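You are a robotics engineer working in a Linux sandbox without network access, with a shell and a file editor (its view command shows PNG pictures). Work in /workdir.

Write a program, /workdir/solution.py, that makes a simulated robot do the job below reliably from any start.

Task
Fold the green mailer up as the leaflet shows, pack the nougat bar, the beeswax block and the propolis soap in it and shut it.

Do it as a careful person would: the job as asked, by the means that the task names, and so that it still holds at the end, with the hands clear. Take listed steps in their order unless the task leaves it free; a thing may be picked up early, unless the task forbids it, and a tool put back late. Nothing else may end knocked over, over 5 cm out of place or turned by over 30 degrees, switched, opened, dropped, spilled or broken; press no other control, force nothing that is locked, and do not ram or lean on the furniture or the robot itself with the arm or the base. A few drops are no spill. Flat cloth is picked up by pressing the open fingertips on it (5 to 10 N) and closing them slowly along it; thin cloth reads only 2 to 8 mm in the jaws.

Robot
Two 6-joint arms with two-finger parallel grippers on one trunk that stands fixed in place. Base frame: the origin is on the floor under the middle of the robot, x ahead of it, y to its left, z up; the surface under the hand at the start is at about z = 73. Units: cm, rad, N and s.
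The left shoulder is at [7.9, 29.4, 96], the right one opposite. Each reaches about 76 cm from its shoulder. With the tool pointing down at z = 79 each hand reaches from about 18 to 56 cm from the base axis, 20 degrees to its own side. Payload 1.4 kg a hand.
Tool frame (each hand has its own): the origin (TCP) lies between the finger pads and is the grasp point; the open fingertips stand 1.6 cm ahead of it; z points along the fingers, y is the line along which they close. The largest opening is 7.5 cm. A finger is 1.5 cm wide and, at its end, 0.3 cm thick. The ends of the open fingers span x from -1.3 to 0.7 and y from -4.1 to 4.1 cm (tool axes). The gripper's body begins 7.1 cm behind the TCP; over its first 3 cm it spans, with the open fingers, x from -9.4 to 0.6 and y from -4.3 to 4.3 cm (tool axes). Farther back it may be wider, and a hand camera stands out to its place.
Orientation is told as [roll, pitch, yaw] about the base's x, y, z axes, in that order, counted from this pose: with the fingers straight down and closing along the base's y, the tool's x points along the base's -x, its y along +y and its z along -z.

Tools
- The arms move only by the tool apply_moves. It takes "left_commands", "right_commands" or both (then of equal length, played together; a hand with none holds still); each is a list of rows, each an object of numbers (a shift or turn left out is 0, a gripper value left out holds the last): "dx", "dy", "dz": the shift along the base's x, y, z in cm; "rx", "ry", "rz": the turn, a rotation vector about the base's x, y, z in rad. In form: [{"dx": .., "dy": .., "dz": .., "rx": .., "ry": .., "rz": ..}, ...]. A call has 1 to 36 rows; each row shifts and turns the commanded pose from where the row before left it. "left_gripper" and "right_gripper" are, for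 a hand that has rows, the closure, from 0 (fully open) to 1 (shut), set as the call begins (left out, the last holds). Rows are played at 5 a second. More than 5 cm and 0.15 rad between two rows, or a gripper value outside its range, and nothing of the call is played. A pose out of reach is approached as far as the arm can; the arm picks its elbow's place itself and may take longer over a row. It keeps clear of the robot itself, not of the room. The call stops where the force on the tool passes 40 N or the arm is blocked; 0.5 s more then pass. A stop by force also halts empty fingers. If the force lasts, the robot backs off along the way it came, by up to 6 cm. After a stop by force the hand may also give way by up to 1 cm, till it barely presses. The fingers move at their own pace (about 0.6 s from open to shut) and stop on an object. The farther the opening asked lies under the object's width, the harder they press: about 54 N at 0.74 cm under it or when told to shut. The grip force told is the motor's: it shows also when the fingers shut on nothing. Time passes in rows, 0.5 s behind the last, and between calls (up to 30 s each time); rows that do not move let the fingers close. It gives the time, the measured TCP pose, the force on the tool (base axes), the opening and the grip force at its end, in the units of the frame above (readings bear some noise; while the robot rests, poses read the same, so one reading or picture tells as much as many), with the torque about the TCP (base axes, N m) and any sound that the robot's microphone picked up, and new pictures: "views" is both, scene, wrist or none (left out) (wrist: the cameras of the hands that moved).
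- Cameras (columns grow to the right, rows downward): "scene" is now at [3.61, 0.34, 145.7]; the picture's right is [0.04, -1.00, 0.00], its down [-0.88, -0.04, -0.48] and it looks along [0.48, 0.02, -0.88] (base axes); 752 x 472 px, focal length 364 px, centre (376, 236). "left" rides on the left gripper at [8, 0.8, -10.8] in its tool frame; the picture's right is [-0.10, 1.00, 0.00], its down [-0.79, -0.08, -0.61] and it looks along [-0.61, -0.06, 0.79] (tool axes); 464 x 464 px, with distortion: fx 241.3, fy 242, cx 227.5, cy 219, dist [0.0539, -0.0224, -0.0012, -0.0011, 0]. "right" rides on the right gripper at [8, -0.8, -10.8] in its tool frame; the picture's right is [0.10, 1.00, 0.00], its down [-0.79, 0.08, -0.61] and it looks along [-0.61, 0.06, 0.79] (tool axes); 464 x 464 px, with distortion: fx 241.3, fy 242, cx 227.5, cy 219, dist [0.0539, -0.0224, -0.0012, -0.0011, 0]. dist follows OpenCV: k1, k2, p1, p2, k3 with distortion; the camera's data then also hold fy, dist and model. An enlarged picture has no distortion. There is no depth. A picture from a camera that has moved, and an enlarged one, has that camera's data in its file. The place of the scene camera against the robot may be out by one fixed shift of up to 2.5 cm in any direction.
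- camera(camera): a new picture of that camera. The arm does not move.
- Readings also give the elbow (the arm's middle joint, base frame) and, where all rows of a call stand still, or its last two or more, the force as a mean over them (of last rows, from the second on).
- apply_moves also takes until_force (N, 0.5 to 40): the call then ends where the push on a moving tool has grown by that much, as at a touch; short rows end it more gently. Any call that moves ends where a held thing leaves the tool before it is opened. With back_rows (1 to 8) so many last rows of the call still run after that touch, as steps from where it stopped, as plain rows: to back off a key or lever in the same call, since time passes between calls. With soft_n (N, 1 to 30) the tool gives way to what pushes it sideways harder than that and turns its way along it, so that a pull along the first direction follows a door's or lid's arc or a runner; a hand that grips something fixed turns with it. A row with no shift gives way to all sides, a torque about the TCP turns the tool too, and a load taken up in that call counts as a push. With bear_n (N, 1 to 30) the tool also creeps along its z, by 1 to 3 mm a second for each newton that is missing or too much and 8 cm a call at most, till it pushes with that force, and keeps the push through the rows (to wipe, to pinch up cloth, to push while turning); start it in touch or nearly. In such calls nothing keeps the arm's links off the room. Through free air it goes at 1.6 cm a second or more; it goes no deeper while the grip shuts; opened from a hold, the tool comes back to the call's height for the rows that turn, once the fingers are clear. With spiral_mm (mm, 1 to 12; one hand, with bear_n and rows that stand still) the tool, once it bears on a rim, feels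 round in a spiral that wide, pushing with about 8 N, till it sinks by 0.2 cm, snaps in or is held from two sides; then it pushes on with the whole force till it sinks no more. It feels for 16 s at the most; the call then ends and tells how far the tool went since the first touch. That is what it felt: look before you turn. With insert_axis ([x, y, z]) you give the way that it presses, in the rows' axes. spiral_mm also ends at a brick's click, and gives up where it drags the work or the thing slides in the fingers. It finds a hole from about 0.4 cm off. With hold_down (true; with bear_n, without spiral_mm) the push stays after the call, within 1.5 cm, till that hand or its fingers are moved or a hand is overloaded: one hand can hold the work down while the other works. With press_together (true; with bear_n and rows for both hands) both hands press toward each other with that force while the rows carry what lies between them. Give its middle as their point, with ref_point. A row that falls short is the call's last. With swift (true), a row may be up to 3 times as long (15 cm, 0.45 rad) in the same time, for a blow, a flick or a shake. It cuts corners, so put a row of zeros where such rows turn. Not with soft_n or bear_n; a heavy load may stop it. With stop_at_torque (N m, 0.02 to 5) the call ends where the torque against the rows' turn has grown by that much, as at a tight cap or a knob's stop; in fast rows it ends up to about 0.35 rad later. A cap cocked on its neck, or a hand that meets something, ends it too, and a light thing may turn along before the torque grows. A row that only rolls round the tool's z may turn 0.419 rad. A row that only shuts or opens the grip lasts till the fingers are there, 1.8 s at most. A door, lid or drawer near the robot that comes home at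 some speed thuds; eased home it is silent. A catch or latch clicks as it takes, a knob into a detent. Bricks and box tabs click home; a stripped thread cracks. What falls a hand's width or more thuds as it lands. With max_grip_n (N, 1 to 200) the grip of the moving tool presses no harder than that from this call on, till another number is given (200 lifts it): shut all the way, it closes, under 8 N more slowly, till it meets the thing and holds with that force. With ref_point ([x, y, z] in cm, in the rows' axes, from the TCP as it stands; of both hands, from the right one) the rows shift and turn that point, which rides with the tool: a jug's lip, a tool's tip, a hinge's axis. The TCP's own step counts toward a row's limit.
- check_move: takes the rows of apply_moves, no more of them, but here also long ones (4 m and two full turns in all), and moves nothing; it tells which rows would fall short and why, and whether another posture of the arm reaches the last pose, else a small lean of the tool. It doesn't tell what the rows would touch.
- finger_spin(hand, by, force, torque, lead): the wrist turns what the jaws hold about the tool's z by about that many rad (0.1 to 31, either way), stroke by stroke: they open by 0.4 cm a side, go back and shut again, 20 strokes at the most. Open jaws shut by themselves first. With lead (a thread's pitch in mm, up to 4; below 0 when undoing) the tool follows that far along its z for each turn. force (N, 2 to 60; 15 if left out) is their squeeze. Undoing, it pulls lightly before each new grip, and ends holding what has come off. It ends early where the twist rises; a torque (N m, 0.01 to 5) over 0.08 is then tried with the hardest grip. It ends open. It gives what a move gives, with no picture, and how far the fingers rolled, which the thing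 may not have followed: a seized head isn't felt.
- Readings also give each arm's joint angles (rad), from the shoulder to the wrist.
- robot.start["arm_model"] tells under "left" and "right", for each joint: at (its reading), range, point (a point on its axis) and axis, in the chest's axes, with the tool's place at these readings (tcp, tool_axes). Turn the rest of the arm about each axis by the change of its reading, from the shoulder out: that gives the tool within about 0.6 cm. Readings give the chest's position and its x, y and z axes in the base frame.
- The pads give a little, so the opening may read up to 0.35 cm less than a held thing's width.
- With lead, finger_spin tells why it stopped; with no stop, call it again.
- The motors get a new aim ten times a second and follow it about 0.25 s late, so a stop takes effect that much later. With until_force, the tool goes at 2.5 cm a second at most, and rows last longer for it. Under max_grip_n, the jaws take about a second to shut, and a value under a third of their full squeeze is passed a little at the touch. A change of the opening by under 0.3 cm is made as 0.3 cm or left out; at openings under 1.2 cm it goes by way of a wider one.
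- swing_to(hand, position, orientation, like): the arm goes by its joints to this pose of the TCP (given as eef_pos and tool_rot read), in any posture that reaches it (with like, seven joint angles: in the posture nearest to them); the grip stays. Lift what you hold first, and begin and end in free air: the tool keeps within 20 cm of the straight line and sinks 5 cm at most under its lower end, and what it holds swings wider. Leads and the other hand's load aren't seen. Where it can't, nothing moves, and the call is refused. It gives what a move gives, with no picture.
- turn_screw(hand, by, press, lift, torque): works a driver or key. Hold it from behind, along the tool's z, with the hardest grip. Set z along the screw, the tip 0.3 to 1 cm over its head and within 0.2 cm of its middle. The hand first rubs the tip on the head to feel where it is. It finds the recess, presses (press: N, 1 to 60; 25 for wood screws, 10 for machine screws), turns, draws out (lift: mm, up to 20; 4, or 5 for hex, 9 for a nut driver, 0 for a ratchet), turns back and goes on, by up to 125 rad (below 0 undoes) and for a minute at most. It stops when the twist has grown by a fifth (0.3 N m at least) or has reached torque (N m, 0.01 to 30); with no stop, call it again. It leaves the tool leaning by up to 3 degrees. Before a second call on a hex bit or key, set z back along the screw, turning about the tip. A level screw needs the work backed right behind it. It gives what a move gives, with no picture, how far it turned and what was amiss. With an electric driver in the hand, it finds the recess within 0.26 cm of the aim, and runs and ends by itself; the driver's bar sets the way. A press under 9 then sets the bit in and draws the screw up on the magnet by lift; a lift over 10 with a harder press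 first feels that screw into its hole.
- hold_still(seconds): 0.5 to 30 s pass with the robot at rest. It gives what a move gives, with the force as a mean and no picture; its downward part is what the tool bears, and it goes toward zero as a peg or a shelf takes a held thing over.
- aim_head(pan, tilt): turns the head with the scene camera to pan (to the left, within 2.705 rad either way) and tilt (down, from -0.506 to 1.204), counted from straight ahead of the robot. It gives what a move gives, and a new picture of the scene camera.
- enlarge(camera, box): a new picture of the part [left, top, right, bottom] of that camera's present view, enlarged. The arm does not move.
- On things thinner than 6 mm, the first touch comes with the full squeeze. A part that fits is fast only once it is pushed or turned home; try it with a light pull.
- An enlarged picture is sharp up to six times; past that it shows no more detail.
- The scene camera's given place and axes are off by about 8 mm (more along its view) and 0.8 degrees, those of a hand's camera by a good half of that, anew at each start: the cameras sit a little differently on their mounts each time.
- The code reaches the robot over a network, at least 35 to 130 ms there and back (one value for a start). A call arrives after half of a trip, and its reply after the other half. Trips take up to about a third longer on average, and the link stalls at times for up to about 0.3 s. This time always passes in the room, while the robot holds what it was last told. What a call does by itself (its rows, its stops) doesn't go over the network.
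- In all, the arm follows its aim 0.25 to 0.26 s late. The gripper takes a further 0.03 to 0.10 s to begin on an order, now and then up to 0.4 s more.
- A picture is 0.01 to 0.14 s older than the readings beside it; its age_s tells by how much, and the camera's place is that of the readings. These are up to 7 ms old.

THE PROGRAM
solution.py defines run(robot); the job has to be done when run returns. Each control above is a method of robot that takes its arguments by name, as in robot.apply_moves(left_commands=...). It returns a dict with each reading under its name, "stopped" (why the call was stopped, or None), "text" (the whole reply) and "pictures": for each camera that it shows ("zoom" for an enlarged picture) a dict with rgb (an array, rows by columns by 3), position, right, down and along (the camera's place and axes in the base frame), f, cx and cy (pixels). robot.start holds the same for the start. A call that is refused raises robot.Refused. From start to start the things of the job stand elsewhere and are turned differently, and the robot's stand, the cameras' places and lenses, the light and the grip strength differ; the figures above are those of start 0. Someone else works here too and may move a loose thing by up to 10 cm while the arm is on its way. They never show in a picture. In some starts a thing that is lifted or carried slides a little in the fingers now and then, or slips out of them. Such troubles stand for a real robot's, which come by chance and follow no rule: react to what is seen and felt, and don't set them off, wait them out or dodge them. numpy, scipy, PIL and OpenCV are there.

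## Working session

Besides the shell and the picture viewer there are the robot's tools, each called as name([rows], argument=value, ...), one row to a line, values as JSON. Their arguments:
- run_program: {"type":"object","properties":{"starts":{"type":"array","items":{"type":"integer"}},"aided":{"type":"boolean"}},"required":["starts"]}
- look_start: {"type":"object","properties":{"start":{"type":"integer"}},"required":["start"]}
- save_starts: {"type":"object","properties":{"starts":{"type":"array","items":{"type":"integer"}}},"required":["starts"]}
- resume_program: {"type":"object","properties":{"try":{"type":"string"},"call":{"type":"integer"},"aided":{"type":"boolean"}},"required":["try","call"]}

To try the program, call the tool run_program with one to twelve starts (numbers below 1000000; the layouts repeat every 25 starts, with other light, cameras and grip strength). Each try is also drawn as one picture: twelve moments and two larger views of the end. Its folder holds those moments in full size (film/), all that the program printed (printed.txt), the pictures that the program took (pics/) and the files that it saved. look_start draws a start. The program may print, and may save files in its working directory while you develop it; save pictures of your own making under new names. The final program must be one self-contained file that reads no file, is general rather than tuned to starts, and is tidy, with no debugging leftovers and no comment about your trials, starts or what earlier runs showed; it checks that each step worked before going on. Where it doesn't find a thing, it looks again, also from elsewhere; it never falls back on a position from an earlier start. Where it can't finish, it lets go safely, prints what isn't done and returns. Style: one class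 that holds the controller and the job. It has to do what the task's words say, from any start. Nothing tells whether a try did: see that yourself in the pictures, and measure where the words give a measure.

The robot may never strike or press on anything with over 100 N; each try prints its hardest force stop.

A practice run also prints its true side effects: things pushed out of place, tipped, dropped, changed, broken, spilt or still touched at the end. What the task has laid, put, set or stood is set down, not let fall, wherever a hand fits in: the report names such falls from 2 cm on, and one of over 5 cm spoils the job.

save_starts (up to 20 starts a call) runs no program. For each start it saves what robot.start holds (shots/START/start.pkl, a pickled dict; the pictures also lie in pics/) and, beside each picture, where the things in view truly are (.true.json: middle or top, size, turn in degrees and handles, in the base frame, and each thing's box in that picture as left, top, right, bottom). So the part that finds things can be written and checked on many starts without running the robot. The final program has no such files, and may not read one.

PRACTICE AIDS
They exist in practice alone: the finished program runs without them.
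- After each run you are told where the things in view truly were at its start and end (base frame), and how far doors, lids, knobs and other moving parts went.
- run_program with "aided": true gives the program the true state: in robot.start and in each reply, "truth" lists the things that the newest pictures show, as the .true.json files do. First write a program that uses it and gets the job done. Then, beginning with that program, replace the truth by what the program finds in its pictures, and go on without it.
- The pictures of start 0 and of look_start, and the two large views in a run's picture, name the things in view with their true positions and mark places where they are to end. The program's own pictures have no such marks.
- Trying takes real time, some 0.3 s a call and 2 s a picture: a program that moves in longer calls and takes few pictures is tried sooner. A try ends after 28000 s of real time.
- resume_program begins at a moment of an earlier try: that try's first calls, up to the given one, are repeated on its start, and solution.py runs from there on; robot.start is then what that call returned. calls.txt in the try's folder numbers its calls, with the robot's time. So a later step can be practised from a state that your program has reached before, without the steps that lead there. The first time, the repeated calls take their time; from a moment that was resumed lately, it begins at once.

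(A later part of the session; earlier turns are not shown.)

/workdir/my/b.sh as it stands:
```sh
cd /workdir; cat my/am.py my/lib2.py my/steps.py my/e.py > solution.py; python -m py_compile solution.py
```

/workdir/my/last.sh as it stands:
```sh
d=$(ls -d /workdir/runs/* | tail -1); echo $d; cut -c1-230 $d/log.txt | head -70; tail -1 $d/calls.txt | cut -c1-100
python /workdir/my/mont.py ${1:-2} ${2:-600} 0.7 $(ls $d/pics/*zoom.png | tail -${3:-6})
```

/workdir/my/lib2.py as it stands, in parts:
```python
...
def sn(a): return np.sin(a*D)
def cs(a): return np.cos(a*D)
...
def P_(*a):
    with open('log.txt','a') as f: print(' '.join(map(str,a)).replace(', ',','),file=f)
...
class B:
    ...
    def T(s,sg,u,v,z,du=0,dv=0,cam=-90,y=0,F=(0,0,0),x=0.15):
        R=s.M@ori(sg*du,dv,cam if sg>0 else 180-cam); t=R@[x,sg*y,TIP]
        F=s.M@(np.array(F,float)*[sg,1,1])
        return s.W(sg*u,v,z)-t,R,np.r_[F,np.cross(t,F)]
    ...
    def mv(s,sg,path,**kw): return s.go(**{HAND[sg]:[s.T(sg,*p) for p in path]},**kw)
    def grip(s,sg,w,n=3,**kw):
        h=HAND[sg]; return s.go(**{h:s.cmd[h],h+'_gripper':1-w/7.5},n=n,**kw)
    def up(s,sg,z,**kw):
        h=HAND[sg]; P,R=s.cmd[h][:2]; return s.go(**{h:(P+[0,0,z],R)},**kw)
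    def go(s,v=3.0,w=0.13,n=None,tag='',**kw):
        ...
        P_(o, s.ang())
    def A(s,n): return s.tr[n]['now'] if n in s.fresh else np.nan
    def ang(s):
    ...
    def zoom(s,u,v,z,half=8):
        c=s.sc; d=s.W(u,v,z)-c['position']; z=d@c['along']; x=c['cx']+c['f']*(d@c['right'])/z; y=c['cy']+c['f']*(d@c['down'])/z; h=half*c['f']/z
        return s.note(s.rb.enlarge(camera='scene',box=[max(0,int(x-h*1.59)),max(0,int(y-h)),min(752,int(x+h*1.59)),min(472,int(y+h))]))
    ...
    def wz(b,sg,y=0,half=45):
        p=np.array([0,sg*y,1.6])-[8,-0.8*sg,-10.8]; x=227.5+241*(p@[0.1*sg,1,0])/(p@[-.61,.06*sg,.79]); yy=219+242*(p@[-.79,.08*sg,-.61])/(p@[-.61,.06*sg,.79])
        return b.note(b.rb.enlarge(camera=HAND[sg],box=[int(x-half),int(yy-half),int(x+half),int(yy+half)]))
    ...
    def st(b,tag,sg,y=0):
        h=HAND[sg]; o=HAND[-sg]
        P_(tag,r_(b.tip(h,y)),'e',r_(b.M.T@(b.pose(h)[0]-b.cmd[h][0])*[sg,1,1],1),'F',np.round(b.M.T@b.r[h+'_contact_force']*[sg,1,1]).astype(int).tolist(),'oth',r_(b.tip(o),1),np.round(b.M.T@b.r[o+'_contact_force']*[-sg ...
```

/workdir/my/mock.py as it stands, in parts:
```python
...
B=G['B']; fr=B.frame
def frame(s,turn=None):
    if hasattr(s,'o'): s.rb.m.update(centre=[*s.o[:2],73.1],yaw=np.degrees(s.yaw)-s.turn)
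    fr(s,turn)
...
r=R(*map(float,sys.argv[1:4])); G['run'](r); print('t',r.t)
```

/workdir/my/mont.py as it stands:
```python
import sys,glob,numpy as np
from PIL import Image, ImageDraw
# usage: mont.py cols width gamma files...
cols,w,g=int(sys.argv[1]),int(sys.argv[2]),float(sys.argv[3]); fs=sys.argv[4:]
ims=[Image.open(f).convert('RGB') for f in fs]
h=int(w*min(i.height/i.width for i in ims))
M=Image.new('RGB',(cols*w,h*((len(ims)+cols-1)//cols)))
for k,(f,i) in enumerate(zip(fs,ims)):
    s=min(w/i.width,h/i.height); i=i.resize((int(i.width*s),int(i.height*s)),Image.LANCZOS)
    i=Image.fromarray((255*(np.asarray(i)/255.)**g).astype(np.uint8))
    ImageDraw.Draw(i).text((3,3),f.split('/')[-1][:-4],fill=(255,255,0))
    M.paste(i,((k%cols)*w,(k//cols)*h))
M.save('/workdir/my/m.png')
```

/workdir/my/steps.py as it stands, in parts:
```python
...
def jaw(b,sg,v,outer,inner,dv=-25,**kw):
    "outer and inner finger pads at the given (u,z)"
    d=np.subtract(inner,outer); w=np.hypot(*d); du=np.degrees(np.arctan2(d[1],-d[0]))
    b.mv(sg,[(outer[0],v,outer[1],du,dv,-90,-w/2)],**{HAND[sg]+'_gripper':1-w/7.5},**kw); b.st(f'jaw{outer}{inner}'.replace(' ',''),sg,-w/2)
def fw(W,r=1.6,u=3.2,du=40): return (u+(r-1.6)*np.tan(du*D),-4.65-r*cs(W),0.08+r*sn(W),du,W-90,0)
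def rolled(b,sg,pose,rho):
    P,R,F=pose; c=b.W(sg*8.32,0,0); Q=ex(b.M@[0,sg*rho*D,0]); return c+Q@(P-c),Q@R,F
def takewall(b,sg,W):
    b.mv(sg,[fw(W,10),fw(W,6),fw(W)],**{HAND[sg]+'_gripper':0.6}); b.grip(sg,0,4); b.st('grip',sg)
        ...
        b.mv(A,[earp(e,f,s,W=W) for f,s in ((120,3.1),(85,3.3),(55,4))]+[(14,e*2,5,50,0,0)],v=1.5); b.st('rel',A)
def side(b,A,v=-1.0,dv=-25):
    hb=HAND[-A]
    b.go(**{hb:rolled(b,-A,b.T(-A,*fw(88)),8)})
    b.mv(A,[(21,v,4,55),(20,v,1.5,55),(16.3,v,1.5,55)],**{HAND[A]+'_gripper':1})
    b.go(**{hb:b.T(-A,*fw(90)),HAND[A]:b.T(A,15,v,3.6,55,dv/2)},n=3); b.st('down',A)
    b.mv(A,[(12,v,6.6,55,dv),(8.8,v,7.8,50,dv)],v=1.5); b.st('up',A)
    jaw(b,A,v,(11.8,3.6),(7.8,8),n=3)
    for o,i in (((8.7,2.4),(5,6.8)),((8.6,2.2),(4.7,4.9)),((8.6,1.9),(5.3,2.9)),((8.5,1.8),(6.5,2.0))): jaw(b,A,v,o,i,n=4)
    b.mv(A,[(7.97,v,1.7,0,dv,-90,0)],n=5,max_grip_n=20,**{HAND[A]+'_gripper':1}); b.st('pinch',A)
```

View /workdir/my/m.png

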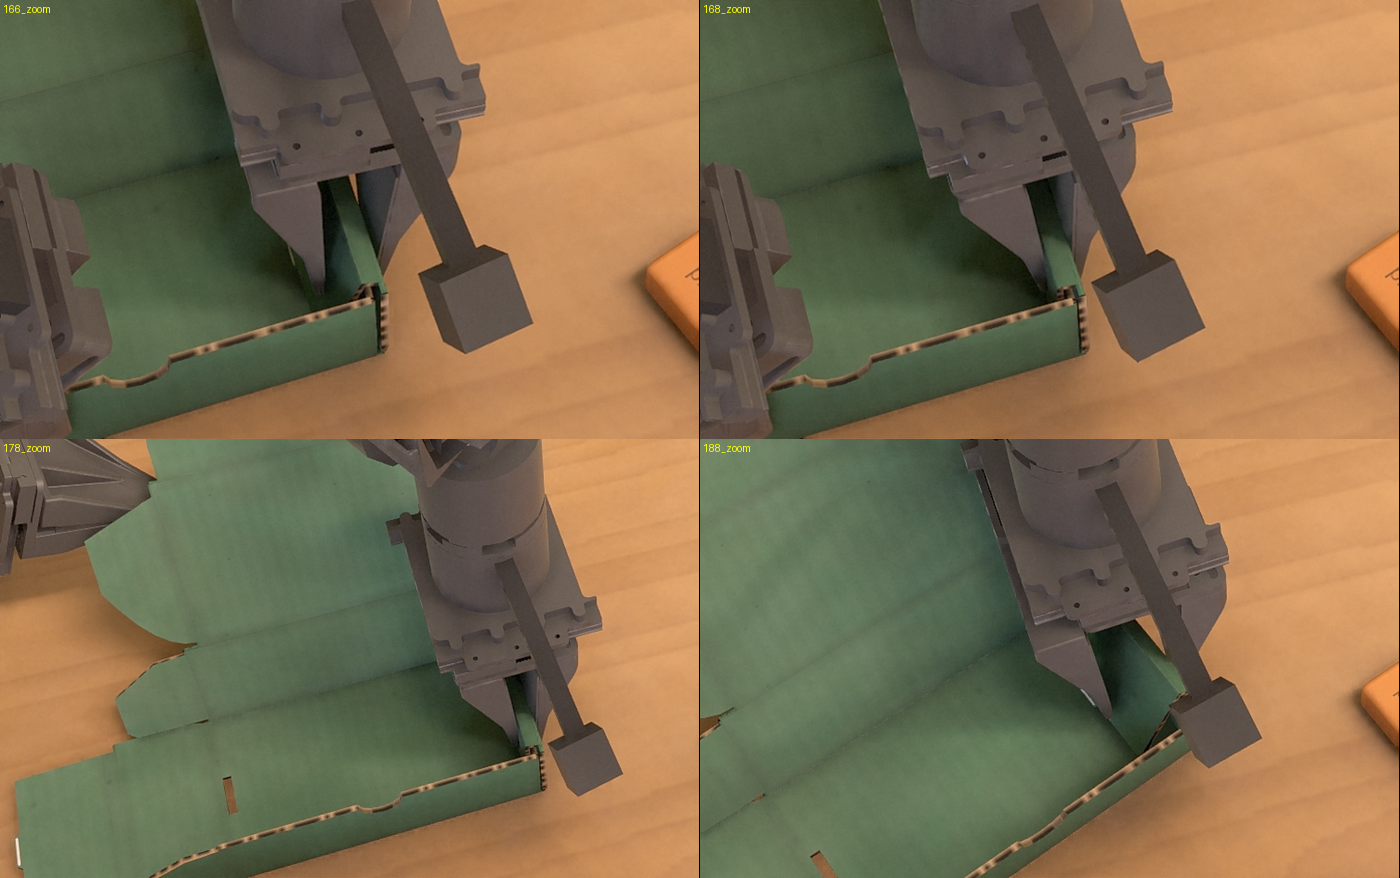

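```bash
cd /workdir
python - <<'E'
import re
s=open('my/steps.py').read()
s=s[:s.index('def side(')]+'''def side(b,A,v=-1.8,dv=-15,N=20):
    hb=HAND[-A]
    b.go(**{hb:rolled(b,-A,b.T(-A,*fw(88)),8)})
    b.mv(A,[(21,v,4,60),(20,v,1.5,60),(16.0,v,1.5,60)],**{HAND[A]+'_gripper':1})
    b.go(**{hb:b.T(-A,*fw(90)),HAND[A]:b.T(A,15,v,3.6,60)},n=3); b.st('down',A)
    b.mv(A,[(12,v,6.4,60),(8.5,v,7.5,50)],v=1.5); b.st('up',A)
    if b.A(HAND[A]+' outer wall')<60: raise RuntimeError('lost')
    jaw(b,A,v,(11.5,3.6),(7.5,8),dv=0,n=3)
    for o,i,d in (((8.7,2.4),(5,6.8),0),((8.6,2.2),(4.7,4.9),dv/2),((8.6,1.9),(5.3,2.9),dv),((8.5,1.8),(6.5,2.0),dv)): jaw(b,A,v,o,i,dv=d,n=4)
    b.mv(A,[(7.97,v,1.7,0,dv,-90,0)],n=5,max_grip_n=N,**{HAND[A]+'_gripper':1}); b.st('pinch',A)
def be(W,s=3.0,h=1.6,F=0): return (8,4.65+h*cs(W)-s*sn(W),.15+h*sn(W)+s*cs(W),0,-25+90-W,-90,0,(0,0,-F))
'''
open('my/steps.py','w').write(s)
E
cat > my/e.py <<'E'
def run(robot):
    b=B(robot); b.frame(0); A=1
    b.mv(-A,[(12,-5,11,40,-15,0)]); takewall(b,-A,72); b.mv(-A,[fw(90)]); b.frame()
    side(b,A); b.zoom(5,0,2,10)
    b.grip(-A,3); b.mv(-A,[fw(90,8)]); b.st('free',A); b.frame()
    b.mv(-A,[(11,0,9,10,0,-45),(9,2,7,5,0,-90)],left_gripper=1-5/7.5); b.mv(-A,[be(62)]); b.zoom(-4,2,3,12); b.grip(-A,0,5); b.st('ear',-A)
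    for W,F in ((72,3),(82,5),(90,6),(95,8)): b.mv(-A,[be(W,F=F)],v=.5); b.st(W,-A)
    b.zoom(0,2,3,12)
    for dz in (-.4,-.4,-.4): b.up(A,dz,v=.3); b.st('down',A)
    b.up(A,1.2); b.grip(A,1.4); b.st('loose',A); b.grip(A,0,5,max_grip_n=10); b.st('re',A); b.grip(A,3); b.st('open',A); b.zoom(5,0,2,10)
E
bash my/b.sh; python my/mock.py 39 0 -90 | tail
```

```text
Traceback (most recent call last):
  File "/workdir/my/mock.py", line 32, in <module>
    r=R(*map(float,sys.argv[1:4])); G['run'](r); print('t',r.t)
                                    ~~~~~~~~^^^
  File "<string>", line 179, in run
  File "<string>", line 171, in side
RuntimeError: lost
```

resume_program(try="047_start15", call=128, aided=true)

```text
start 15: the program crashed; ended at 176 s after 9 calls; force stops 0; side effects: parcel front is still touched; picture: runs/048_start15/film.png
truly, at the start (base frame, cm): green mailer middle [45.6, -4.2, 73.1], turned -12.0 degrees; nougat bar middle [41.9, 25.3, 73.8], turned 0.0 degrees; green mailer inside top [45.6, -3.8, 73.3], turned -12.0 degrees; beeswax block middle [56.5, 21.8, 73.8], turned 171.0 degrees; propolis soap middle [33.4, -20.3, 73.9], turned -162.0 degrees; green mailer left front ear middle [34.4, -8.9, 73.1], turned to -0.0 degrees (shut 90.0, open 0.0); green mailer front wall middle [44.1, -11.0, 73.1], turned to 0.0 degrees (shut 90.0, open 0.0); green mailer left outer wall middle [35.0, -2.0, 73.1], turned to -0.0 degrees (shut 90.0, open 0.0); green mailer left wall top middle [32.3, -1.5, 73.1], turned to -0.0 degrees (shut 90.0, open 0.0); green mailer left inner wall middle [29.7, -0.9, 73.1], turned to 0.0 degrees (shut 90.0, open 0.0); green mailer right front ear middle [53.9, -12.9, 73.1], turned to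 -0.0 degrees (shut 90.0, open 0.0); green mailer left lid wing middle [39.7, 11.4, 73.1], turned to 0.0 degrees (shut 90.0, open 0.0); green mailer left back ear middle [37.2, 4.6, 73.1], turned to 0.0 degrees (shut 90.0, open 0.0); green mailer back wall middle [47.0, 2.8, 73.1], turned to -0.0 degrees (shut 90.0, open 0.0); green mailer right outer wall middle [56.1, -6.3, 73.1], turned to -0.0 degrees (shut 90.0, open 0.0); green mailer right wall top middle [58.8, -6.9, 73.1], turned to -0.0 degrees (shut 90.0, open 0.0)
truly, at the end (base frame, cm): green mailer middle [40.1, -0.8, 73.3], turned -88.0 degrees; nougat bar middle [41.9, 25.3, 73.8], turned 0.0 degrees; green mailer inside top [40.5, -0.8, 73.5], turned -88.0 degrees; beeswax block middle [56.5, 21.8, 73.8], turned 171.0 degrees; propolis soap middle [33.0, -20.4, 73.9], turned -159.0 degrees; green mailer front wall middle [35.3, -0.9, 75.7], turned to 87.8 degrees (shut 90.0, open 0.0); green mailer left front ear middle [37.0, 7.6, 75.5], turned to 75.0 degrees (shut 90.0, open 0.0); green mailer right front ear middle [37.5, -9.5, 75.8], turned to 71.7 degrees (shut 90.0, open 0.0); green mailer right inner wall middle [40.5, -15.9, 76.2], turned to -0.4 degrees (shut 90.0, open 0.0); green mailer right outer wall middle [40.4, -11.6, 73.7], turned to 4.9 degrees (shut 90.0, open 0.0); green mailer right back ear middle [44.4, -9.4, 76.3], turned to 68.8 degrees (shut 90.0, open 0.0); green mailer right wall top middle [40.5, -14.2, 74.2], turned to 42.8 degrees (shut 90.0, open 0.0); green mailer left outer wall middle [39.7, 9.9, 73.2], turned to 1.2 degrees (shut 90.0, open 0.0); green mailer left back ear middle [43.9, 8.2, 76.0], turned to 64.5 degrees (shut 90.0, open 0.0); green mailer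 left wall top middle [39.6, 12.6, 73.2], turned to -0.0 degrees (shut 90.0, open 0.0); green mailer back wall middle [45.9, -0.6, 75.4], turned to 61.7 degrees (shut 90.0, open 0.0)
truly, parts that move: green mailer left front ear turns from 90 (shut) to 0 (open) degrees: -0 at the start, -0.1 to 149.1 on the way, 75 at the end; green mailer front wall turns from 90 (shut) to 0 (open) degrees: 0 at the start, 0 to 89.1 on the way, 87.8 at the end; green mailer left outer wall turns from 90 (shut) to 0 (open) degrees: -0 at the start, -0 to 9.1 on the way, 1.2 at the end; green mailer left wall top turns from 90 (shut) to 0 (open) degrees: -0 at the start, -0 to -0 on the way, -0 at the end; green mailer left inner wall turns from 90 (shut) to 0 (open) degrees: 0 at the start, 0 to 0 on the way, -0 at the end; green mailer right front ear turns from 90 (shut) to 0 (open) degrees: -0 at the start, -0 to 72.1 on the way, 71.7 at the end; green mailer left lid wing turns from 90 (shut) to 0 (open) degrees: 0 at the start, 0 to 0.1 on the way, 0.1 at the end; green mailer left back ear turns from 90 (shut) to 0 (open) degrees: 0 at the start, -6.7 to 129.6 on the way, 64.5 at the end
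Traceback (most recent call last):
  File "solution.py", line 179, in run
    side(b,A); b.zoom(5,0,2,10)
    ~~~~^^^^^
  File "solution.py", line 171, in side
    if b.A(HAND[A]+' outer wall')<60: raise RuntimeError('lost')
                                      ^^^^^^^^^^^^^^^^^^^^^^^^^^
RuntimeError: lost
```

```bash
cd /workdir; bash my/last.sh 2 700 4
```

```text
/workdir/runs/048_start15
grip [3.24,-5.19,1.75] e [0.1,-0.0,0.1] F [-1,0,1] oth [17.4,-3.1,8.8] [-1,-2,1] | M[0.0,0.1,0.2] 0 t0 B=62 F=72 Lbe=64 Lfe=75 Rbe=69? Rfe=72 Ro=1
down [15.13,-1.71,3.39] e [0.1,0.1,-0.2] F [3,2,-2] oth [2.9,-4.6,2.1] [2,-2,3] | M[0.3,0.3,0.5] 1 t2 B=62 F=88 Lbe=64 Lfe=75 Lo=2 Rbe=69 Rfe=72 Ri=11 Ro=17 Rt=13
up [8.45,-1.84,7.47] e [-0.0,-0.0,-0.0] F [1,1,-3] oth [3.1,-4.3,1.9] [1,-1,2] | M[0.0,0.6,0.3] 1 t1 B=62 F=88 Lbe=64 Lfe=75 Lo=1 Rbe=69 Rfe=72 Ro=5 Rt=43
137 175.8 s apply_movesls: cannot access '/workdir/runs/048_start15/pics/*zoom.png': No such file or directory
Traceback (most recent call last):
  File "/workdir/my/mont.py", line 6, in <module>
    h=int(w*min(i.height/i.width for i in ims))
            ~~~^^^^^^^^^^^^^^^^^^^^^^^^^^^^^^^
ValueError: min() iterable argument is empty
```

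View /workdir/my/m.png

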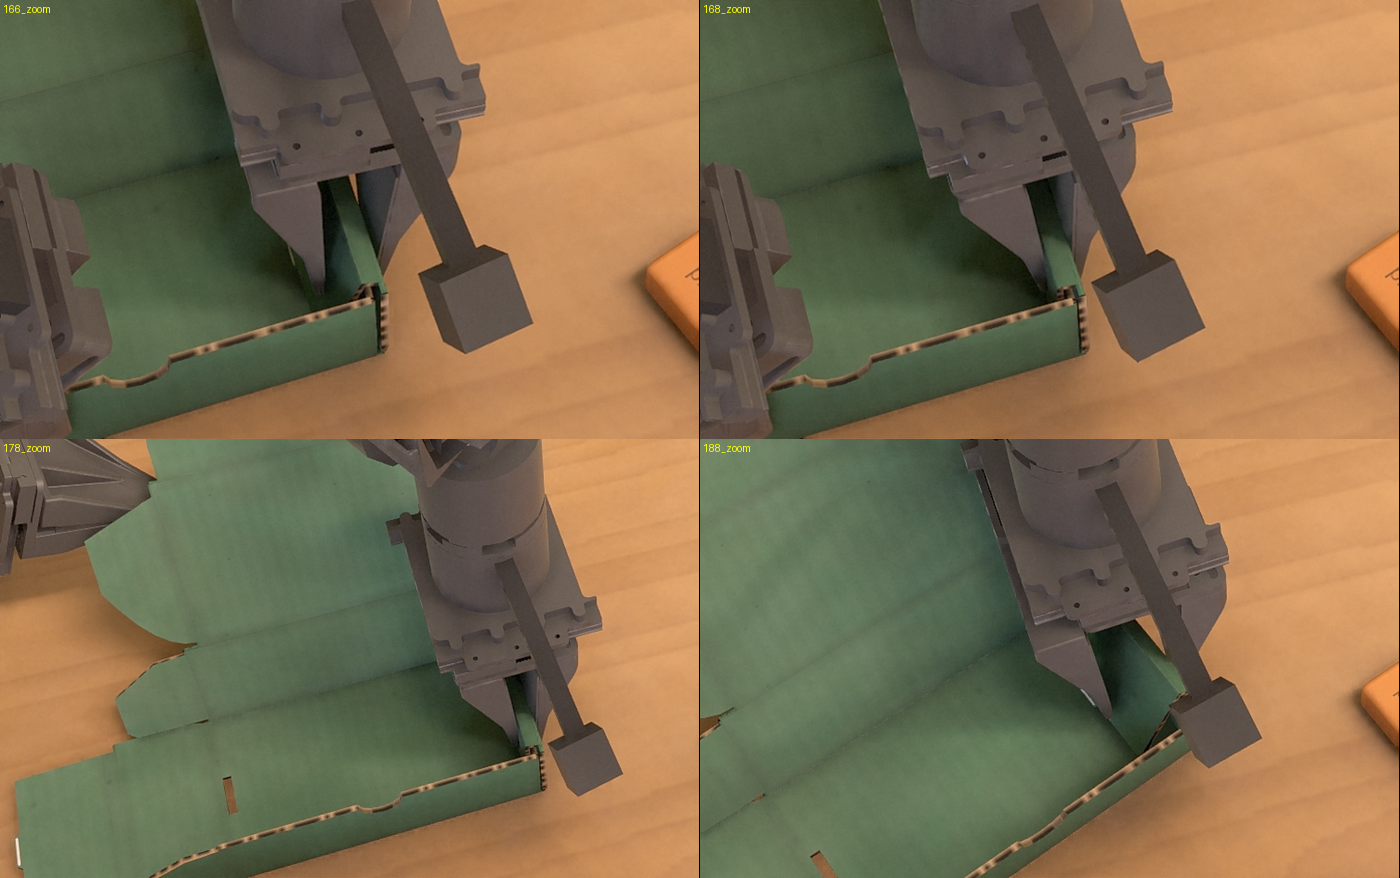

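```bash
cd /workdir; python - <<'E'
s=open('my/steps.py').read()
s=s.replace("b.go(**{hb:rolled(b,-A,b.T(-A,*fw(88)),8)})","b.go(**{hb:rolled(b,-A,b.T(-A,*fw(75)),8)})").replace("b.go(**{hb:b.T(-A,*fw(90)),HAND[A]:b.T(A,15,v,3.6,60)}","b.go(**{hb:b.T(-A,*fw(75)),HAND[A]:b.T(A,15,v,3.6,60)}")
s=s.replace("    jaw(b,A,v,(11.5,3.6),(7.5,8),dv=0,n=3)","    b.mv(-A,[fw(91)]); jaw(b,A,v,(11.5,3.6),(7.5,8),dv=0,n=3)")
open('my/steps.py','w').write(s)
s=open('my/e.py').read().replace("b.mv(-A,[fw(90)]); b.frame()","b.frame()")
open('my/e.py','w').write(s)
s=open('my/lib2.py').read()
s=s.replace("def A(s,n): return s.tr[n]['now'] if n in s.fresh else np.nan","def A(s,n): return s.tr[n]['now'] if n in s.fresh and not getattr(s.rb,'mock',0) else np.nan")
open('my/lib2.py','w').write(s)
E
cat my/mock.py | head -40; sed -i 's/^class R\(.*\):$/class R\1:\n    mock=1/' my/mock.py; bash my/b.sh; python my/mock.py 39 0 -90 | tail
```

```text
"offline kinematic check: python my/mock.py x y yaw"
import sys,numpy as np,os
os.chdir('/tmp'); 
if os.path.exists('log.txt'): os.remove('log.txt')
G={}; exec(open('/workdir/solution.py').read(),G); fk,ik,AM,J6,H,Rot,ex=[G[k] for k in 'fk ik AM J6 H Rot ex'.split()]
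class R:
    def __init__(s,x,y,yaw):
        s.q={h:np.array(AM[h]['at'])[J6] for h in H}; s.p={h:fk(h,s.q[h])[:2] for h in H}; s.m=dict(name='green mailer',centre=[x,y,73.1],yaw=yaw,tilt=0); s.n=0; s.t=0; s.start=s.rep()
    def rep(s):
        r=dict(t=s.t,stopped=None,text='',truth=[s.m],pictures={'scene':dict(position=np.array([3.6,0,146]),along=np.array([.48,0,-.88]),right=np.array([0,-1,0]),down=np.array([-.88,0,-.48]),f=364,cx=376,cy=236)})
        for h in H:
            r[h+'_eef_pos']=s.p[h][0]; r[h+'_tool_rot']=Rot.from_matrix(s.p[h][1]@np.diag([-1,1,-1])).as_euler('xyz'); r[h+'_joint angles']=np.insert(s.q[h],2,0); r[h+'_contact_force']=np.zeros(3); r[h+'_width']=r[h+'_grasp_force']=0
        return r
    def camera(s,**k): return s.rep()
    enlarge=camera
    def apply_moves(s,**k):
        for h in H:
            worst=(9,0)
            for row in k.get(h+'_commands',[]):
                P=s.p[h][0]+[row[a] for a in('dx','dy','dz')]; Q=ex([row[a] for a in('rx','ry','rz')])@s.p[h][1]; s.p[h]=P,Q
                s.q[h]=ik(h,P,Q,s.q[h]); rg=np.array(AM[h]['range'])[J6]; m=np.minimum(s.q[h]-rg[:,0],rg[:,1]-s.q[h])
                if np.linalg.norm(fk(h,s.q[h])[0]-P)>.2: m[2]=-1
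                if m.min()<worst[0]: worst=(m.min(),m.argmin()+1,P.round().tolist())
            if worst[0]<0.12:
                import traceback; print(h,'margin %.0f deg joint %d'%(np.degrees(worst[0]),worst[1]),worst[2],[f'{f.name}:{f.lineno}' for f in traceback.extract_stack()[1:-2]])
        s.t+=.5+.2*max(len(k.get(h+'_commands',[])) for h in H); return s.rep()
B=G['B']; fr=B.frame
def frame(s,turn=None):
    if hasattr(s,'o'): s.rb.m.update(centre=[*s.o[:2],73.1],yaw=np.degrees(s.yaw)-s.turn)
    fr(s,turn)
B.frame=frame; B.A=lambda s,n:50
r=R(*map(float,sys.argv[1:4])); G['run'](r); print('t',r.t)Traceback (most recent call last):
  File "/workdir/my/mock.py", line 33, in <module>
    r=R(*map(float,sys.argv[1:4])); G['run'](r); print('t',r.t)
                                    ~~~~~~~~^^^
  File "<string>", line 179, in run
  File "<string>", line 171, in side
RuntimeError: lost
```

resume_program(try="047_start15", call=128, aided=true)

```text
start 15: the program ran to its end; ended at 207 s after 35 calls; force stops 0; side effects: parcel left back ear is still touched; parcel right inner is still touched; picture: runs/049_start15/film.png
truly, at the start (base frame, cm): green mailer middle [45.6, -4.2, 73.1], turned -12.0 degrees; nougat bar middle [41.9, 25.3, 73.8], turned 0.0 degrees; green mailer inside top [45.6, -3.8, 73.3], turned -12.0 degrees; beeswax block middle [56.5, 21.8, 73.8], turned 171.0 degrees; propolis soap middle [33.4, -20.3, 73.9], turned -162.0 degrees; green mailer left front ear middle [34.4, -8.9, 73.1], turned to -0.0 degrees (shut 90.0, open 0.0); green mailer front wall middle [44.1, -11.0, 73.1], turned to 0.0 degrees (shut 90.0, open 0.0); green mailer left outer wall middle [35.0, -2.0, 73.1], turned to -0.0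 degrees (shut 90.0, open 0.0); green mailer left wall top middle [32.3, -1.5, 73.1], turned to -0.0 degrees (shut 90.0, open 0.0); green mailer left inner wall middle [29.7, -0.9, 73.1], turned to 0.0 degrees (shut 90.0, open 0.0); green mailer right front ear middle [53.9, -12.9, 73.1], turned to -0.0 degrees (shut 90.0, open 0.0); green mailer left lid wing middle [39.7, 11.4, 73.1], turned to 0.0 degrees (shut 90.0, open 0.0); green mailer left back ear middle [37.2, 4.6, 73.1], turned to 0.0 degrees (shut 90.0, open 0.0); green mailer back wall middle [47.0, 2.8, 73.1], turned to -0.0 degrees (shut 90.0, open 0.0); green mailer right outer wall middle [56.1, -6.3, 73.1], turned to -0.0 degrees (shut 90.0, open 0.0); green mailer right wall top middle [58.8, -6.9, 73.1], turned to -0.0 degrees (shut 90.0, open 0.0)
truly, at the end (base frame, cm): green mailer middle [39.6, -0.3, 73.2], turned -88.0 degrees; nougat bar middle [41.9, 25.3, 73.8], turned 0.0 degrees; green mailer inside top [40.0, -0.3, 73.3], turned -88.0 degrees; beeswax block middle [56.5, 21.8, 73.8], turned 171.0 degrees; propolis soap middle [33.0, -20.4, 73.9], turned -159.0 degrees; green mailer right front ear middle [36.7, -8.4, 75.7], turned to 89.0 degrees (shut 90.0, open 0.0); green mailer left back ear middle [43.0, 7.7, 76.0], turned to 92.3 degrees (shut 90.0, open 0.0); green mailer right outer wall middle [39.9, -8.7, 75.6], turned to 88.8 degrees (shut 90.0, open 0.0); green mailer right inner wall middle [39.8, -7.4, 76.1], turned to 104.7 degrees (shut 90.0, open 0.0); green mailer right wall top middle [39.9, -8.5, 78.1], turned to 57.9 degrees (shut 90.0, open 0.0); green mailer left outer wall middle [39.3, 10.4, 73.2], turned to 1.0 degrees (shut 90.0, open 0.0); green mailer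 left front ear middle [36.2, 8.1, 75.7], turned to 75.0 degrees (shut 90.0, open 0.0); green mailer right back ear middle [43.5, -8.2, 76.0], turned to 88.9 degrees (shut 90.0, open 0.0); green mailer left wall top middle [39.2, 13.2, 73.2], turned to 0.2 degrees (shut 90.0, open 0.0); green mailer front wall middle [34.5, -0.5, 75.5], turned to 79.2 degrees (shut 90.0, open 0.0); green mailer left lid wing middle [48.8, 8.8, 81.0], turned to 0.1 degrees (shut 90.0, open 0.0)
truly, parts that move: green mailer left front ear turns from 90 (shut) to 0 (open) degrees: -0 at the start, -0 to 75.1 on the way, 75 at the end; green mailer front wall turns from 90 (shut) to 0 (open) degrees: 0 at the start, 0 to 90.3 on the way, 79.2 at the end; green mailer left outer wall turns from 90 (shut) to 0 (open) degrees: -0 at the start, -0 to 8.1 on the way, 1 at the end; green mailer left wall top turns from 90 (shut) to 0 (open) degrees: -0 at the start, -0 to 0.2 on the way, 0.2 at the end; green mailer left inner wall turns from 90 (shut) to 0 (open) degrees: 0 at the start, 0 to 0 on the way, -0 at the end; green mailer right front ear turns from 90 (shut) to 0 (open) degrees: -0 at the start, -0 to 90.1 on the way, 89 at the end; green mailer left lid wing turns from 90 (shut) to 0 (open) degrees: 0 at the start, 0 to 0.1 on the way, 0.1 at the end; green mailer left back ear turns from 90 (shut) to 0 (open) degrees: 0 at the start, 0 to 92.3 on the way, 92.3 at the end
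```

```bash
cd /workdir; bash my/last.sh 2 700 4
```

```text
/workdir/runs/049_start15
grip [3.28,-5.19,1.7] e [0.1,-0.0,0.1] F [0,-1,1] oth [17.4,-3.1,8.8] [-1,-2,1] | M[0.0,0.0,0.2] 0 t0 B=62 F=72 Lbe=64 Lfe=75 Rbe=69? Rfe=72 Ro=1
down [15.13,-1.79,3.34] e [0.1,0.0,-0.3] F [1,2,-2] oth [2.9,-4.9,2.0] [1,-2,2] | M[0.3,0.3,0.6] 0 t2 B=62 F=75 Lbe=64 Lfe=75 Lo=1 Rbe=69 Rfe=72 Ri=7 Ro=21 Rt=8
up [8.6,-1.77,7.33] e [0.1,0.0,-0.2] F [2,-1,-3] oth [3.2,-5.0,1.8] [1,1,0] | M[0.0,0.2,0.3] 0 t1 B=62 F=74 Lbe=64 Lfe=75 Lo=1 Rbe=87 Rfe=88 Ri=5 Ro=85 Rt=6
jaw(11.5,3.6)(7.5,8) [11.48,-1.82,3.66] e [0.0,0.0,0.1] F [1,0,2] oth [3.3,-4.5,1.9] [1,-2,3] | M[-0.1,0.2,0.3] 1 t1 B=62 F=90 Lbe=64 Lfe=75 Lo=1 Rbe=90 Rfe=90 Ri=8 Ro=90 Rt=9
jaw(8.7,2.4)(5,6.8) [8.84,-1.84,2.42] e [0.1,-0.0,0.0] F [1,0,4] oth [3.3,-4.5,1.9] [2,-2,4] | M[-0.1,0.3,0.3] 1 t1 B=62 F=90 Lbe=64 Lfe=75 Lo=1 Rbe=90 Rfe=90 Ri=11 Ro=91 Rt=53
jaw(8.6,2.2)(4.7,4.9) [8.36,-1.87,2.42] e [-0.2,-0.1,0.2] F [2,2,3] oth [3.3,-4.5,1.9] [2,-2,5] | M[-0.1,0.3,0.3] 1 t1 B=62 F=90 Lbe=64 Lfe=75 Lo=1 Rbe=90 Rfe=90 Ri=27 Ro=90 Rt=69
jaw(8.6,1.9)(5.3,2.9) [8.31,-1.72,1.96] e [-0.2,0.1,0.1] F [-1,-1,1] oth [3.4,-4.5,1.8] [2,-1,4] | M[-0.3,0.3,0.2] 1 t0 B=62 F=90 Lbe=64 Lfe=75 Lo=1 Rbe=89 Rfe=89 Ri=70 Ro=90 Rt=65
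jaw(8.5,1.8)(6.5,2.0) [8.29,-1.82,1.86] e [-0.2,-0.0,0.1] F [1,-1,2] oth [3.4,-4.5,1.8] [2,-1,3] | M[-0.3,0.3,0.2] 1 t0 B=62 F=90 Lbe=64 Lfe=75 Lo=1 Rbe=88 Rfe=89 Ri=92 Ro=88 Rt=72
pinch [7.73,-1.82,1.84] e [-0.2,-0.0,0.1] F [-2,4,3] oth [3.5,-4.5,1.8] [0,-1,2] | M[-0.3,0.3,0.2] 1 t0 B=62 F=90 Lbe=64 Lfe=75 Lo=1 Rbe=90 Rfe=89 Ri=110 Ro=90 Rt=70
free [7.78,-1.87,1.79] e [-0.2,-0.1,0.1] F [0,1,3] oth [8.6,-4.6,8.2] [-2,4,-1] | M[-0.2,0.3,0.2] 1 t0 B=62 F=90 Lbe=64 Lfe=75 Lo=1 Rbe=90 Rfe=89 Ri=110 Ro=90 Rt=70
ear [8.1,2.49,3.19] e [0.1,-0.2,0.2] F [2,-3,2] oth [7.9,-2.2,1.8] [0,1,2] | M[-0.1,0.1,0.1] 0 t0 B=62? F=90 Lbe=91 Lfe=75 Lo=1 Rbe=90 Rfe=89 Ri=110 Ro=90 Rt=70
72 [8.08,2.18,2.84] e [0.1,-0.1,0.2] F [-3,6,7] oth [7.9,-2.2,1.8] [-1,0,3] | M[-0.1,0.0,0.2] 0 t0 B=62? F=90 Lbe=91 Lfe=75 Lo=1 Rbe=90 Rfe=89 Ri=110 Ro=90 Rt=70
82 [8.03,2.33,2.6] e [0.0,0.4,0.4] F [0,6,12] oth [7.9,-2.3,1.8] [0,1,2] | M[-0.1,0.0,0.1] 0 t0 B=62? F=90 Lbe=91 Lfe=75 Lo=1 Rbe=90 Rfe=89 Ri=110 Ro=90 Rt=70
90 [8.0,2.45,2.45] e [-0.0,0.7,0.7] F [3,1,16] oth [7.9,-2.3,1.8] [0,0,3] | M[-0.1,0.0,0.1] 0 t0 B=62? F=90 Lbe=92 Lfe=75 Lo=1 Rbe=90 Rfe=89 Ri=110 Ro=90 Rt=70
95 [8.01,2.53,2.4] e [-0.0,0.9,0.9] F [3,0,21] oth [7.9,-2.3,1.8] [0,1,2] | M[-0.1,0.0,0.1] 0 t0 B=62? F=90 Lbe=92 Lfe=75 Lo=1 Rbe=90 Rfe=89 Ri=110 Ro=90 Rt=70
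down [7.93,-2.3,1.7] e [-0.2,-0.1,0.4] F [1,-2,10] oth [8.0,2.5,2.4] [2,-2,20] | M[-0.1,0.0,0.1] 0 t0 B=62? F=90 Lbe=92 Lfe=75 Lo=1 Rbe=90 Rfe=89 Ri=111 Ro=90 Rt=69
down [7.93,-2.36,1.6] e [-0.2,-0.1,0.7] F [2,-4,20] oth [8.0,2.5,2.4] [3,-1,20] | M[-0.1,0.0,0.1] 0 t0 B=62? F=90 Lbe=92 Lfe=75 Lo=1 Rbe=90 Rfe=89 Ri=111 Ro=90 Rt=69
down [7.93,-2.38,1.44] e [-0.2,-0.1,0.9] F [3,-4,27] oth [8.0,2.6,2.4] [3,-1,20] | M[-0.1,0.0,0.1] 0 t0 B=62? F=90 Lbe=92 Lfe=75 Lo=1 Rbe=90 Rfe=89 Ri=111 Ro=90 Rt=69
loose [7.81,-2.22,1.69] e [-0.3,0.0,-0.0] F [-1,0,3] oth [8.0,2.5,2.4] [3,-2,20] | M[-0.1,0.0,0.2] 0 t0 B=62? F=80 Lbe=92 Lfe=75 Lo=1 Rbe=89 Rfe=89 Ri=108 Ro=89 Rt=65
re [8.0,-2.2,1.67] e [-0.1,0.0,-0.0] F [-3,1,2] oth [8.0,2.5,2.4] [3,-2,19] | M[-0.1,0.0,0.1] 0 t0 B=62? F=80 Lbe=92 Lfe=75 Lo=1 Rbe=90 Rfe=90 Ri=114 Ro=90 Rt=66
open [7.93,-2.21,1.72] e [-0.2,0.0,0.0] F [-2,2,1] oth [8.0,2.5,2.4] [3,-3,20] | M[-0.1,0.0,0.2] 0 t0 B=62? F=79 Lbe=92 Lfe=75 Lo=1 Rbe=89 Rfe=89 Ri=105 Ro=89 Rt=58
163 207.2 s enlarge
```

View /workdir/my/m.png

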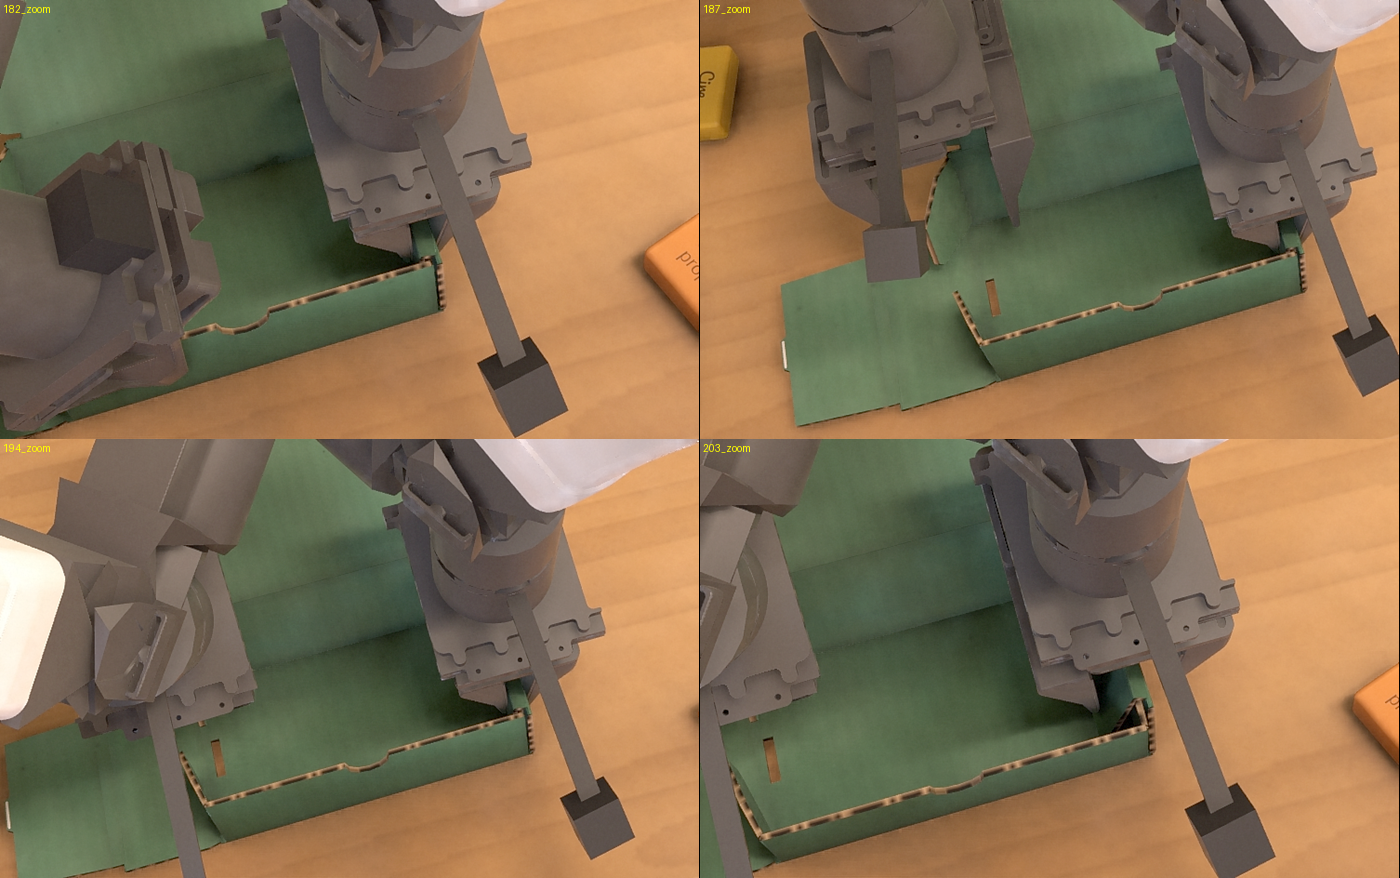

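```bash
cd /workdir
sed -i 's/B.A=lambda s,n:50/B.A=lambda s,n:np.nan/' my/mock.py
python - <<'E'
s=open('my/steps.py').read()
s=s[:s.index('def side(')]+'''def raise_(b,A,v=-1.8):
    hb=HAND[-A]
    b.go(**{hb:rolled(b,-A,b.T(-A,*fw(75)),8)})
    b.mv(A,[(21,v,4,60),(20,v,1.5,60),(16.0,v,1.5,60)],**{HAND[A]+'_gripper':1})
    b.go(**{hb:b.T(-A,*fw(75)),HAND[A]:b.T(A,15,v,3.6,60)},n=3)
    b.mv(A,[(12,v,6.4,60),(8.3,v,7.5,50)],v=1.5); b.st('up',A)
    b.mv(A,[(13,v,6.4,60),(18,v,4.5,60),(20,v,6,55),(19,v,11,40)]); b.st('raised',A)
def roll(b,A,v=-1.0,dv=-15,N=20):
    b.mv(A,[(20,v,10,45),(20,v,5,60),(15.5,v,4,60),(12,v,6.4,60),(8.5,v,7.5,50)],**{HAND[A]+'_gripper':1}); b.st('up',A)
    jaw(b,A,v,(11.5,3.6),(7.5,8),dv=0,n=3)
    for o,i,d in (((8.7,2.4),(5,6.8),0),((8.6,2.2),(4.7,4.9),dv/2),((8.6,1.9),(5.3,2.9),dv),((8.5,1.8),(6.5,2.0),dv)): jaw(b,A,v,o,i,dv=d,n=4)
    b.mv(A,[(7.97,v,1.7,0,dv,-90,0)],n=5,max_grip_n=N,**{HAND[A]+'_gripper':1}); b.st('pinch',A)
def be(W,s=3.0,h=1.6,F=0): return (8,4.65+h*cs(W)-s*sn(W),.15+h*sn(W)+s*cs(W),0,-25+90-W,-90,0,(0,0,-F))
'''
s=s.replace("def fw(W,r=1.6,u=3.2,du=40)","def fw(W,r=1.6,u=3.6,du=32)")
open('my/steps.py','w').write(s)
E
cat > my/e.py <<'E'
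def run(robot):
    b=B(robot); b.frame(0); A=1
    b.mv(-A,[(12,-5,11,32,-15,0)]); takewall(b,-A,72); b.frame()
    raise_(b,A); b.grip(-A,3); b.mv(-A,[fw(75,9),(14,-2,10,15,0,-60)]); b.frame()
    b.mv(A,[(12,-6,12,32,-15,-20)]); takewall(b,A,72); b.mv(A,[fw(91)]); b.frame(); b.st('90',A)
    b.mv(-A,[(8.5,-.7,7,0,0,-90),(8.3,-.7,.9,0,0,-90)],left_gripper=1-4.5/7.5); b.wz(-A,half=120); b.mv(-A,[(8,-.7,.8,0,0,-90)],n=7,left_gripper=1,max_grip_n=8); b.st('light',-A); P_(b.r['left_width'],b.r['left_grasp_force'])
    b.grip(A,3); b.mv(A,[fw(90,9)]); b.st('free',A); b.zoom(-3,0,2,10)
    b.mv(A,[(11,0,10,10,0,-45),(9,2,7.5,5,0,-90)],right_gripper=1-4.5/7.5); b.mv(A,[be(62)]); b.grip(A,0,5); b.st('ear',A)
    for W,F in ((76,5),(90,8),(95,10)): b.mv(A,[be(W,F=F)],v=.5); b.st(W,A)
    b.grip(-A,0,4,max_grip_n=200); b.st('tight',-A); P_(b.r['left_width'],b.r['left_grasp_force'])
    b.mv(A,[be(90)]); b.grip(A,3); b.mv(A,[(8.3,-1.5,8,0,-25,-90),(14,-1,11,25,-10,-90)]); b.st('free',A); b.zoom(0,0,2,10)
    roll(b,A); b.zoom(5,0,2,10); b.grip(A,3); b.st('open',A); b.zoom(5,0,2,10)
E
bash my/b.sh; python my/mock.py 39 0 -90 | tail
```

```text
t 58.4
```

resume_program(try="047_start15", call=128, aided=true)

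```text
start 15: the program ran to its end; ended at 227 s after 42 calls; force stops 0; side effects: parcel left front ear is still touched; parcel left back ear is still touched; parcel right inner is still touched; parcel lid is still touched; picture: runs/050_start15/film.png
truly, at the start (base frame, cm): green mailer middle [45.6, -4.2, 73.1], turned -12.0 degrees; nougat bar middle [41.9, 25.3, 73.8], turned 0.0 degrees; green mailer inside top [45.6, -3.8, 73.3], turned -12.0 degrees; beeswax block middle [56.5, 21.8, 73.8], turned 171.0 degrees; propolis soap middle [33.4, -20.3, 73.9], turned -162.0 degrees; green mailer left front ear middle [34.4, -8.9, 73.1], turned to -0.0 degrees (shut 90.0, open 0.0); green mailer front wall middle [44.1, -11.0, 73.1], turned to 0.0 degrees (shut 90.0, open 0.0); green mailer left outer wall middle [35.0, -2.0, 73.1], turned to -0.0 degrees (shut 90.0, open 0.0); green mailer left wall top middle [32.3, -1.5, 73.1], turned to -0.0 degrees (shut 90.0, open 0.0); green mailer left inner wall middle [29.7, -0.9, 73.1], turned to 0.0 degrees (shut 90.0, open 0.0); green mailer right front ear middle [53.9, -12.9, 73.1], turned to -0.0 degrees (shut 90.0, open 0.0); green mailer left lid wing middle [39.7, 11.4, 73.1], turned to 0.0 degrees (shut 90.0, open 0.0); green mailer left back ear middle [37.2, 4.6, 73.1], turned to 0.0 degrees (shut 90.0, open 0.0); green mailer back wall middle [47.0, 2.8, 73.1], turned to -0.0 degrees (shut 90.0, open 0.0); green mailer right outer wall middle [56.1, -6.3, 73.1], turned to -0.0 degrees (shut 90.0, open 0.0); green mailer right wall top middle [58.8, -6.9, 73.1], turned to -0.0 degrees (shut 90.0, open 0.0)
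truly, at the end (base frame, cm): green mailer middle [39.6, -0.1, 73.3], turned -88.0 degrees; nougat bar middle [41.9, 25.3, 73.8], turned 0.0 degrees; green mailer inside top [40.0, -0.1, 73.5], turned -88.0 degrees; beeswax block middle [56.5, 21.8, 73.8], turned 171.0 degrees; propolis soap middle [33.0, -20.4, 73.9], turned -159.0 degrees; green mailer right front ear middle [37.4, -8.2, 75.6], turned to 89.3 degrees (shut 90.0, open 0.0); green mailer right inner wall middle [40.0, -7.2, 76.3], turned to 104.0 degrees (shut 90.0, open 0.0); green mailer right outer wall middle [40.0, -8.5, 75.7], turned to 88.8 degrees (shut 90.0, open 0.0); green mailer left front ear middle [36.8, 7.8, 75.7], turned to 90.0 degrees (shut 90.0, open 0.0); green mailer right wall top middle [40.1, -8.2, 78.3], turned to 57.4 degrees (shut 90.0, open 0.0); green mailer left outer wall middle [39.2, 10.7, 73.4], turned to 0.9 degrees (shut 90.0, open 0.0); green mailer left back ear middle [42.6, 8.0, 75.9], turned to 90.3 degrees (shut 90.0, open 0.0); green mailer right back ear middle [43.2, -8.0, 75.8], turned to 89.0 degrees (shut 90.0, open 0.0); green mailer left wall top middle [39.1, 13.4, 73.5], turned to 0.5 degrees (shut 90.0, open 0.0); green mailer left inner wall middle [39.0, 16.0, 73.6], turned to 0.0 degrees (shut 90.0, open 0.0); green mailer front wall middle [35.1, -0.3, 75.9], turned to 91.7 degrees (shut 90.0, open 0.0)
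truly, parts that move: green mailer left front ear turns from 90 (shut) to 0 (open) degrees: -0 at the start, -0 to 90.1 on the way, 90 at the end; green mailer front wall turns from 90 (shut) to 0 (open) degrees: 0 at the start, 0 to 92.7 on the way, 91.7 at the end; green mailer left outer wall turns from 90 (shut) to 0 (open) degrees: -0 at the start, -0 to 8.2 on the way, 0.9 at the end; green mailer left wall top turns from 90 (shut) to 0 (open) degrees: -0 at the start, -0 to 0.5 on the way, 0.5 at the end; green mailer left inner wall turns from 90 (shut) to 0 (open) degrees: 0 at the start, 0 to 0 on the way, 0 at the end; green mailer right front ear turns from 90 (shut) to 0 (open) degrees: -0 at the start, -0 to 90.1 on the way, 89.3 at the end; green mailer left lid wing turns from 90 (shut) to 0 (open) degrees: 0 at the start, -0.1 to 0.1 on the way, -0.1 at the end; green mailer left back ear turns from 90 (shut) to 0 (open) degrees: 0 at the start, 0 to 90.3 on the way, 90.3 at the end
```

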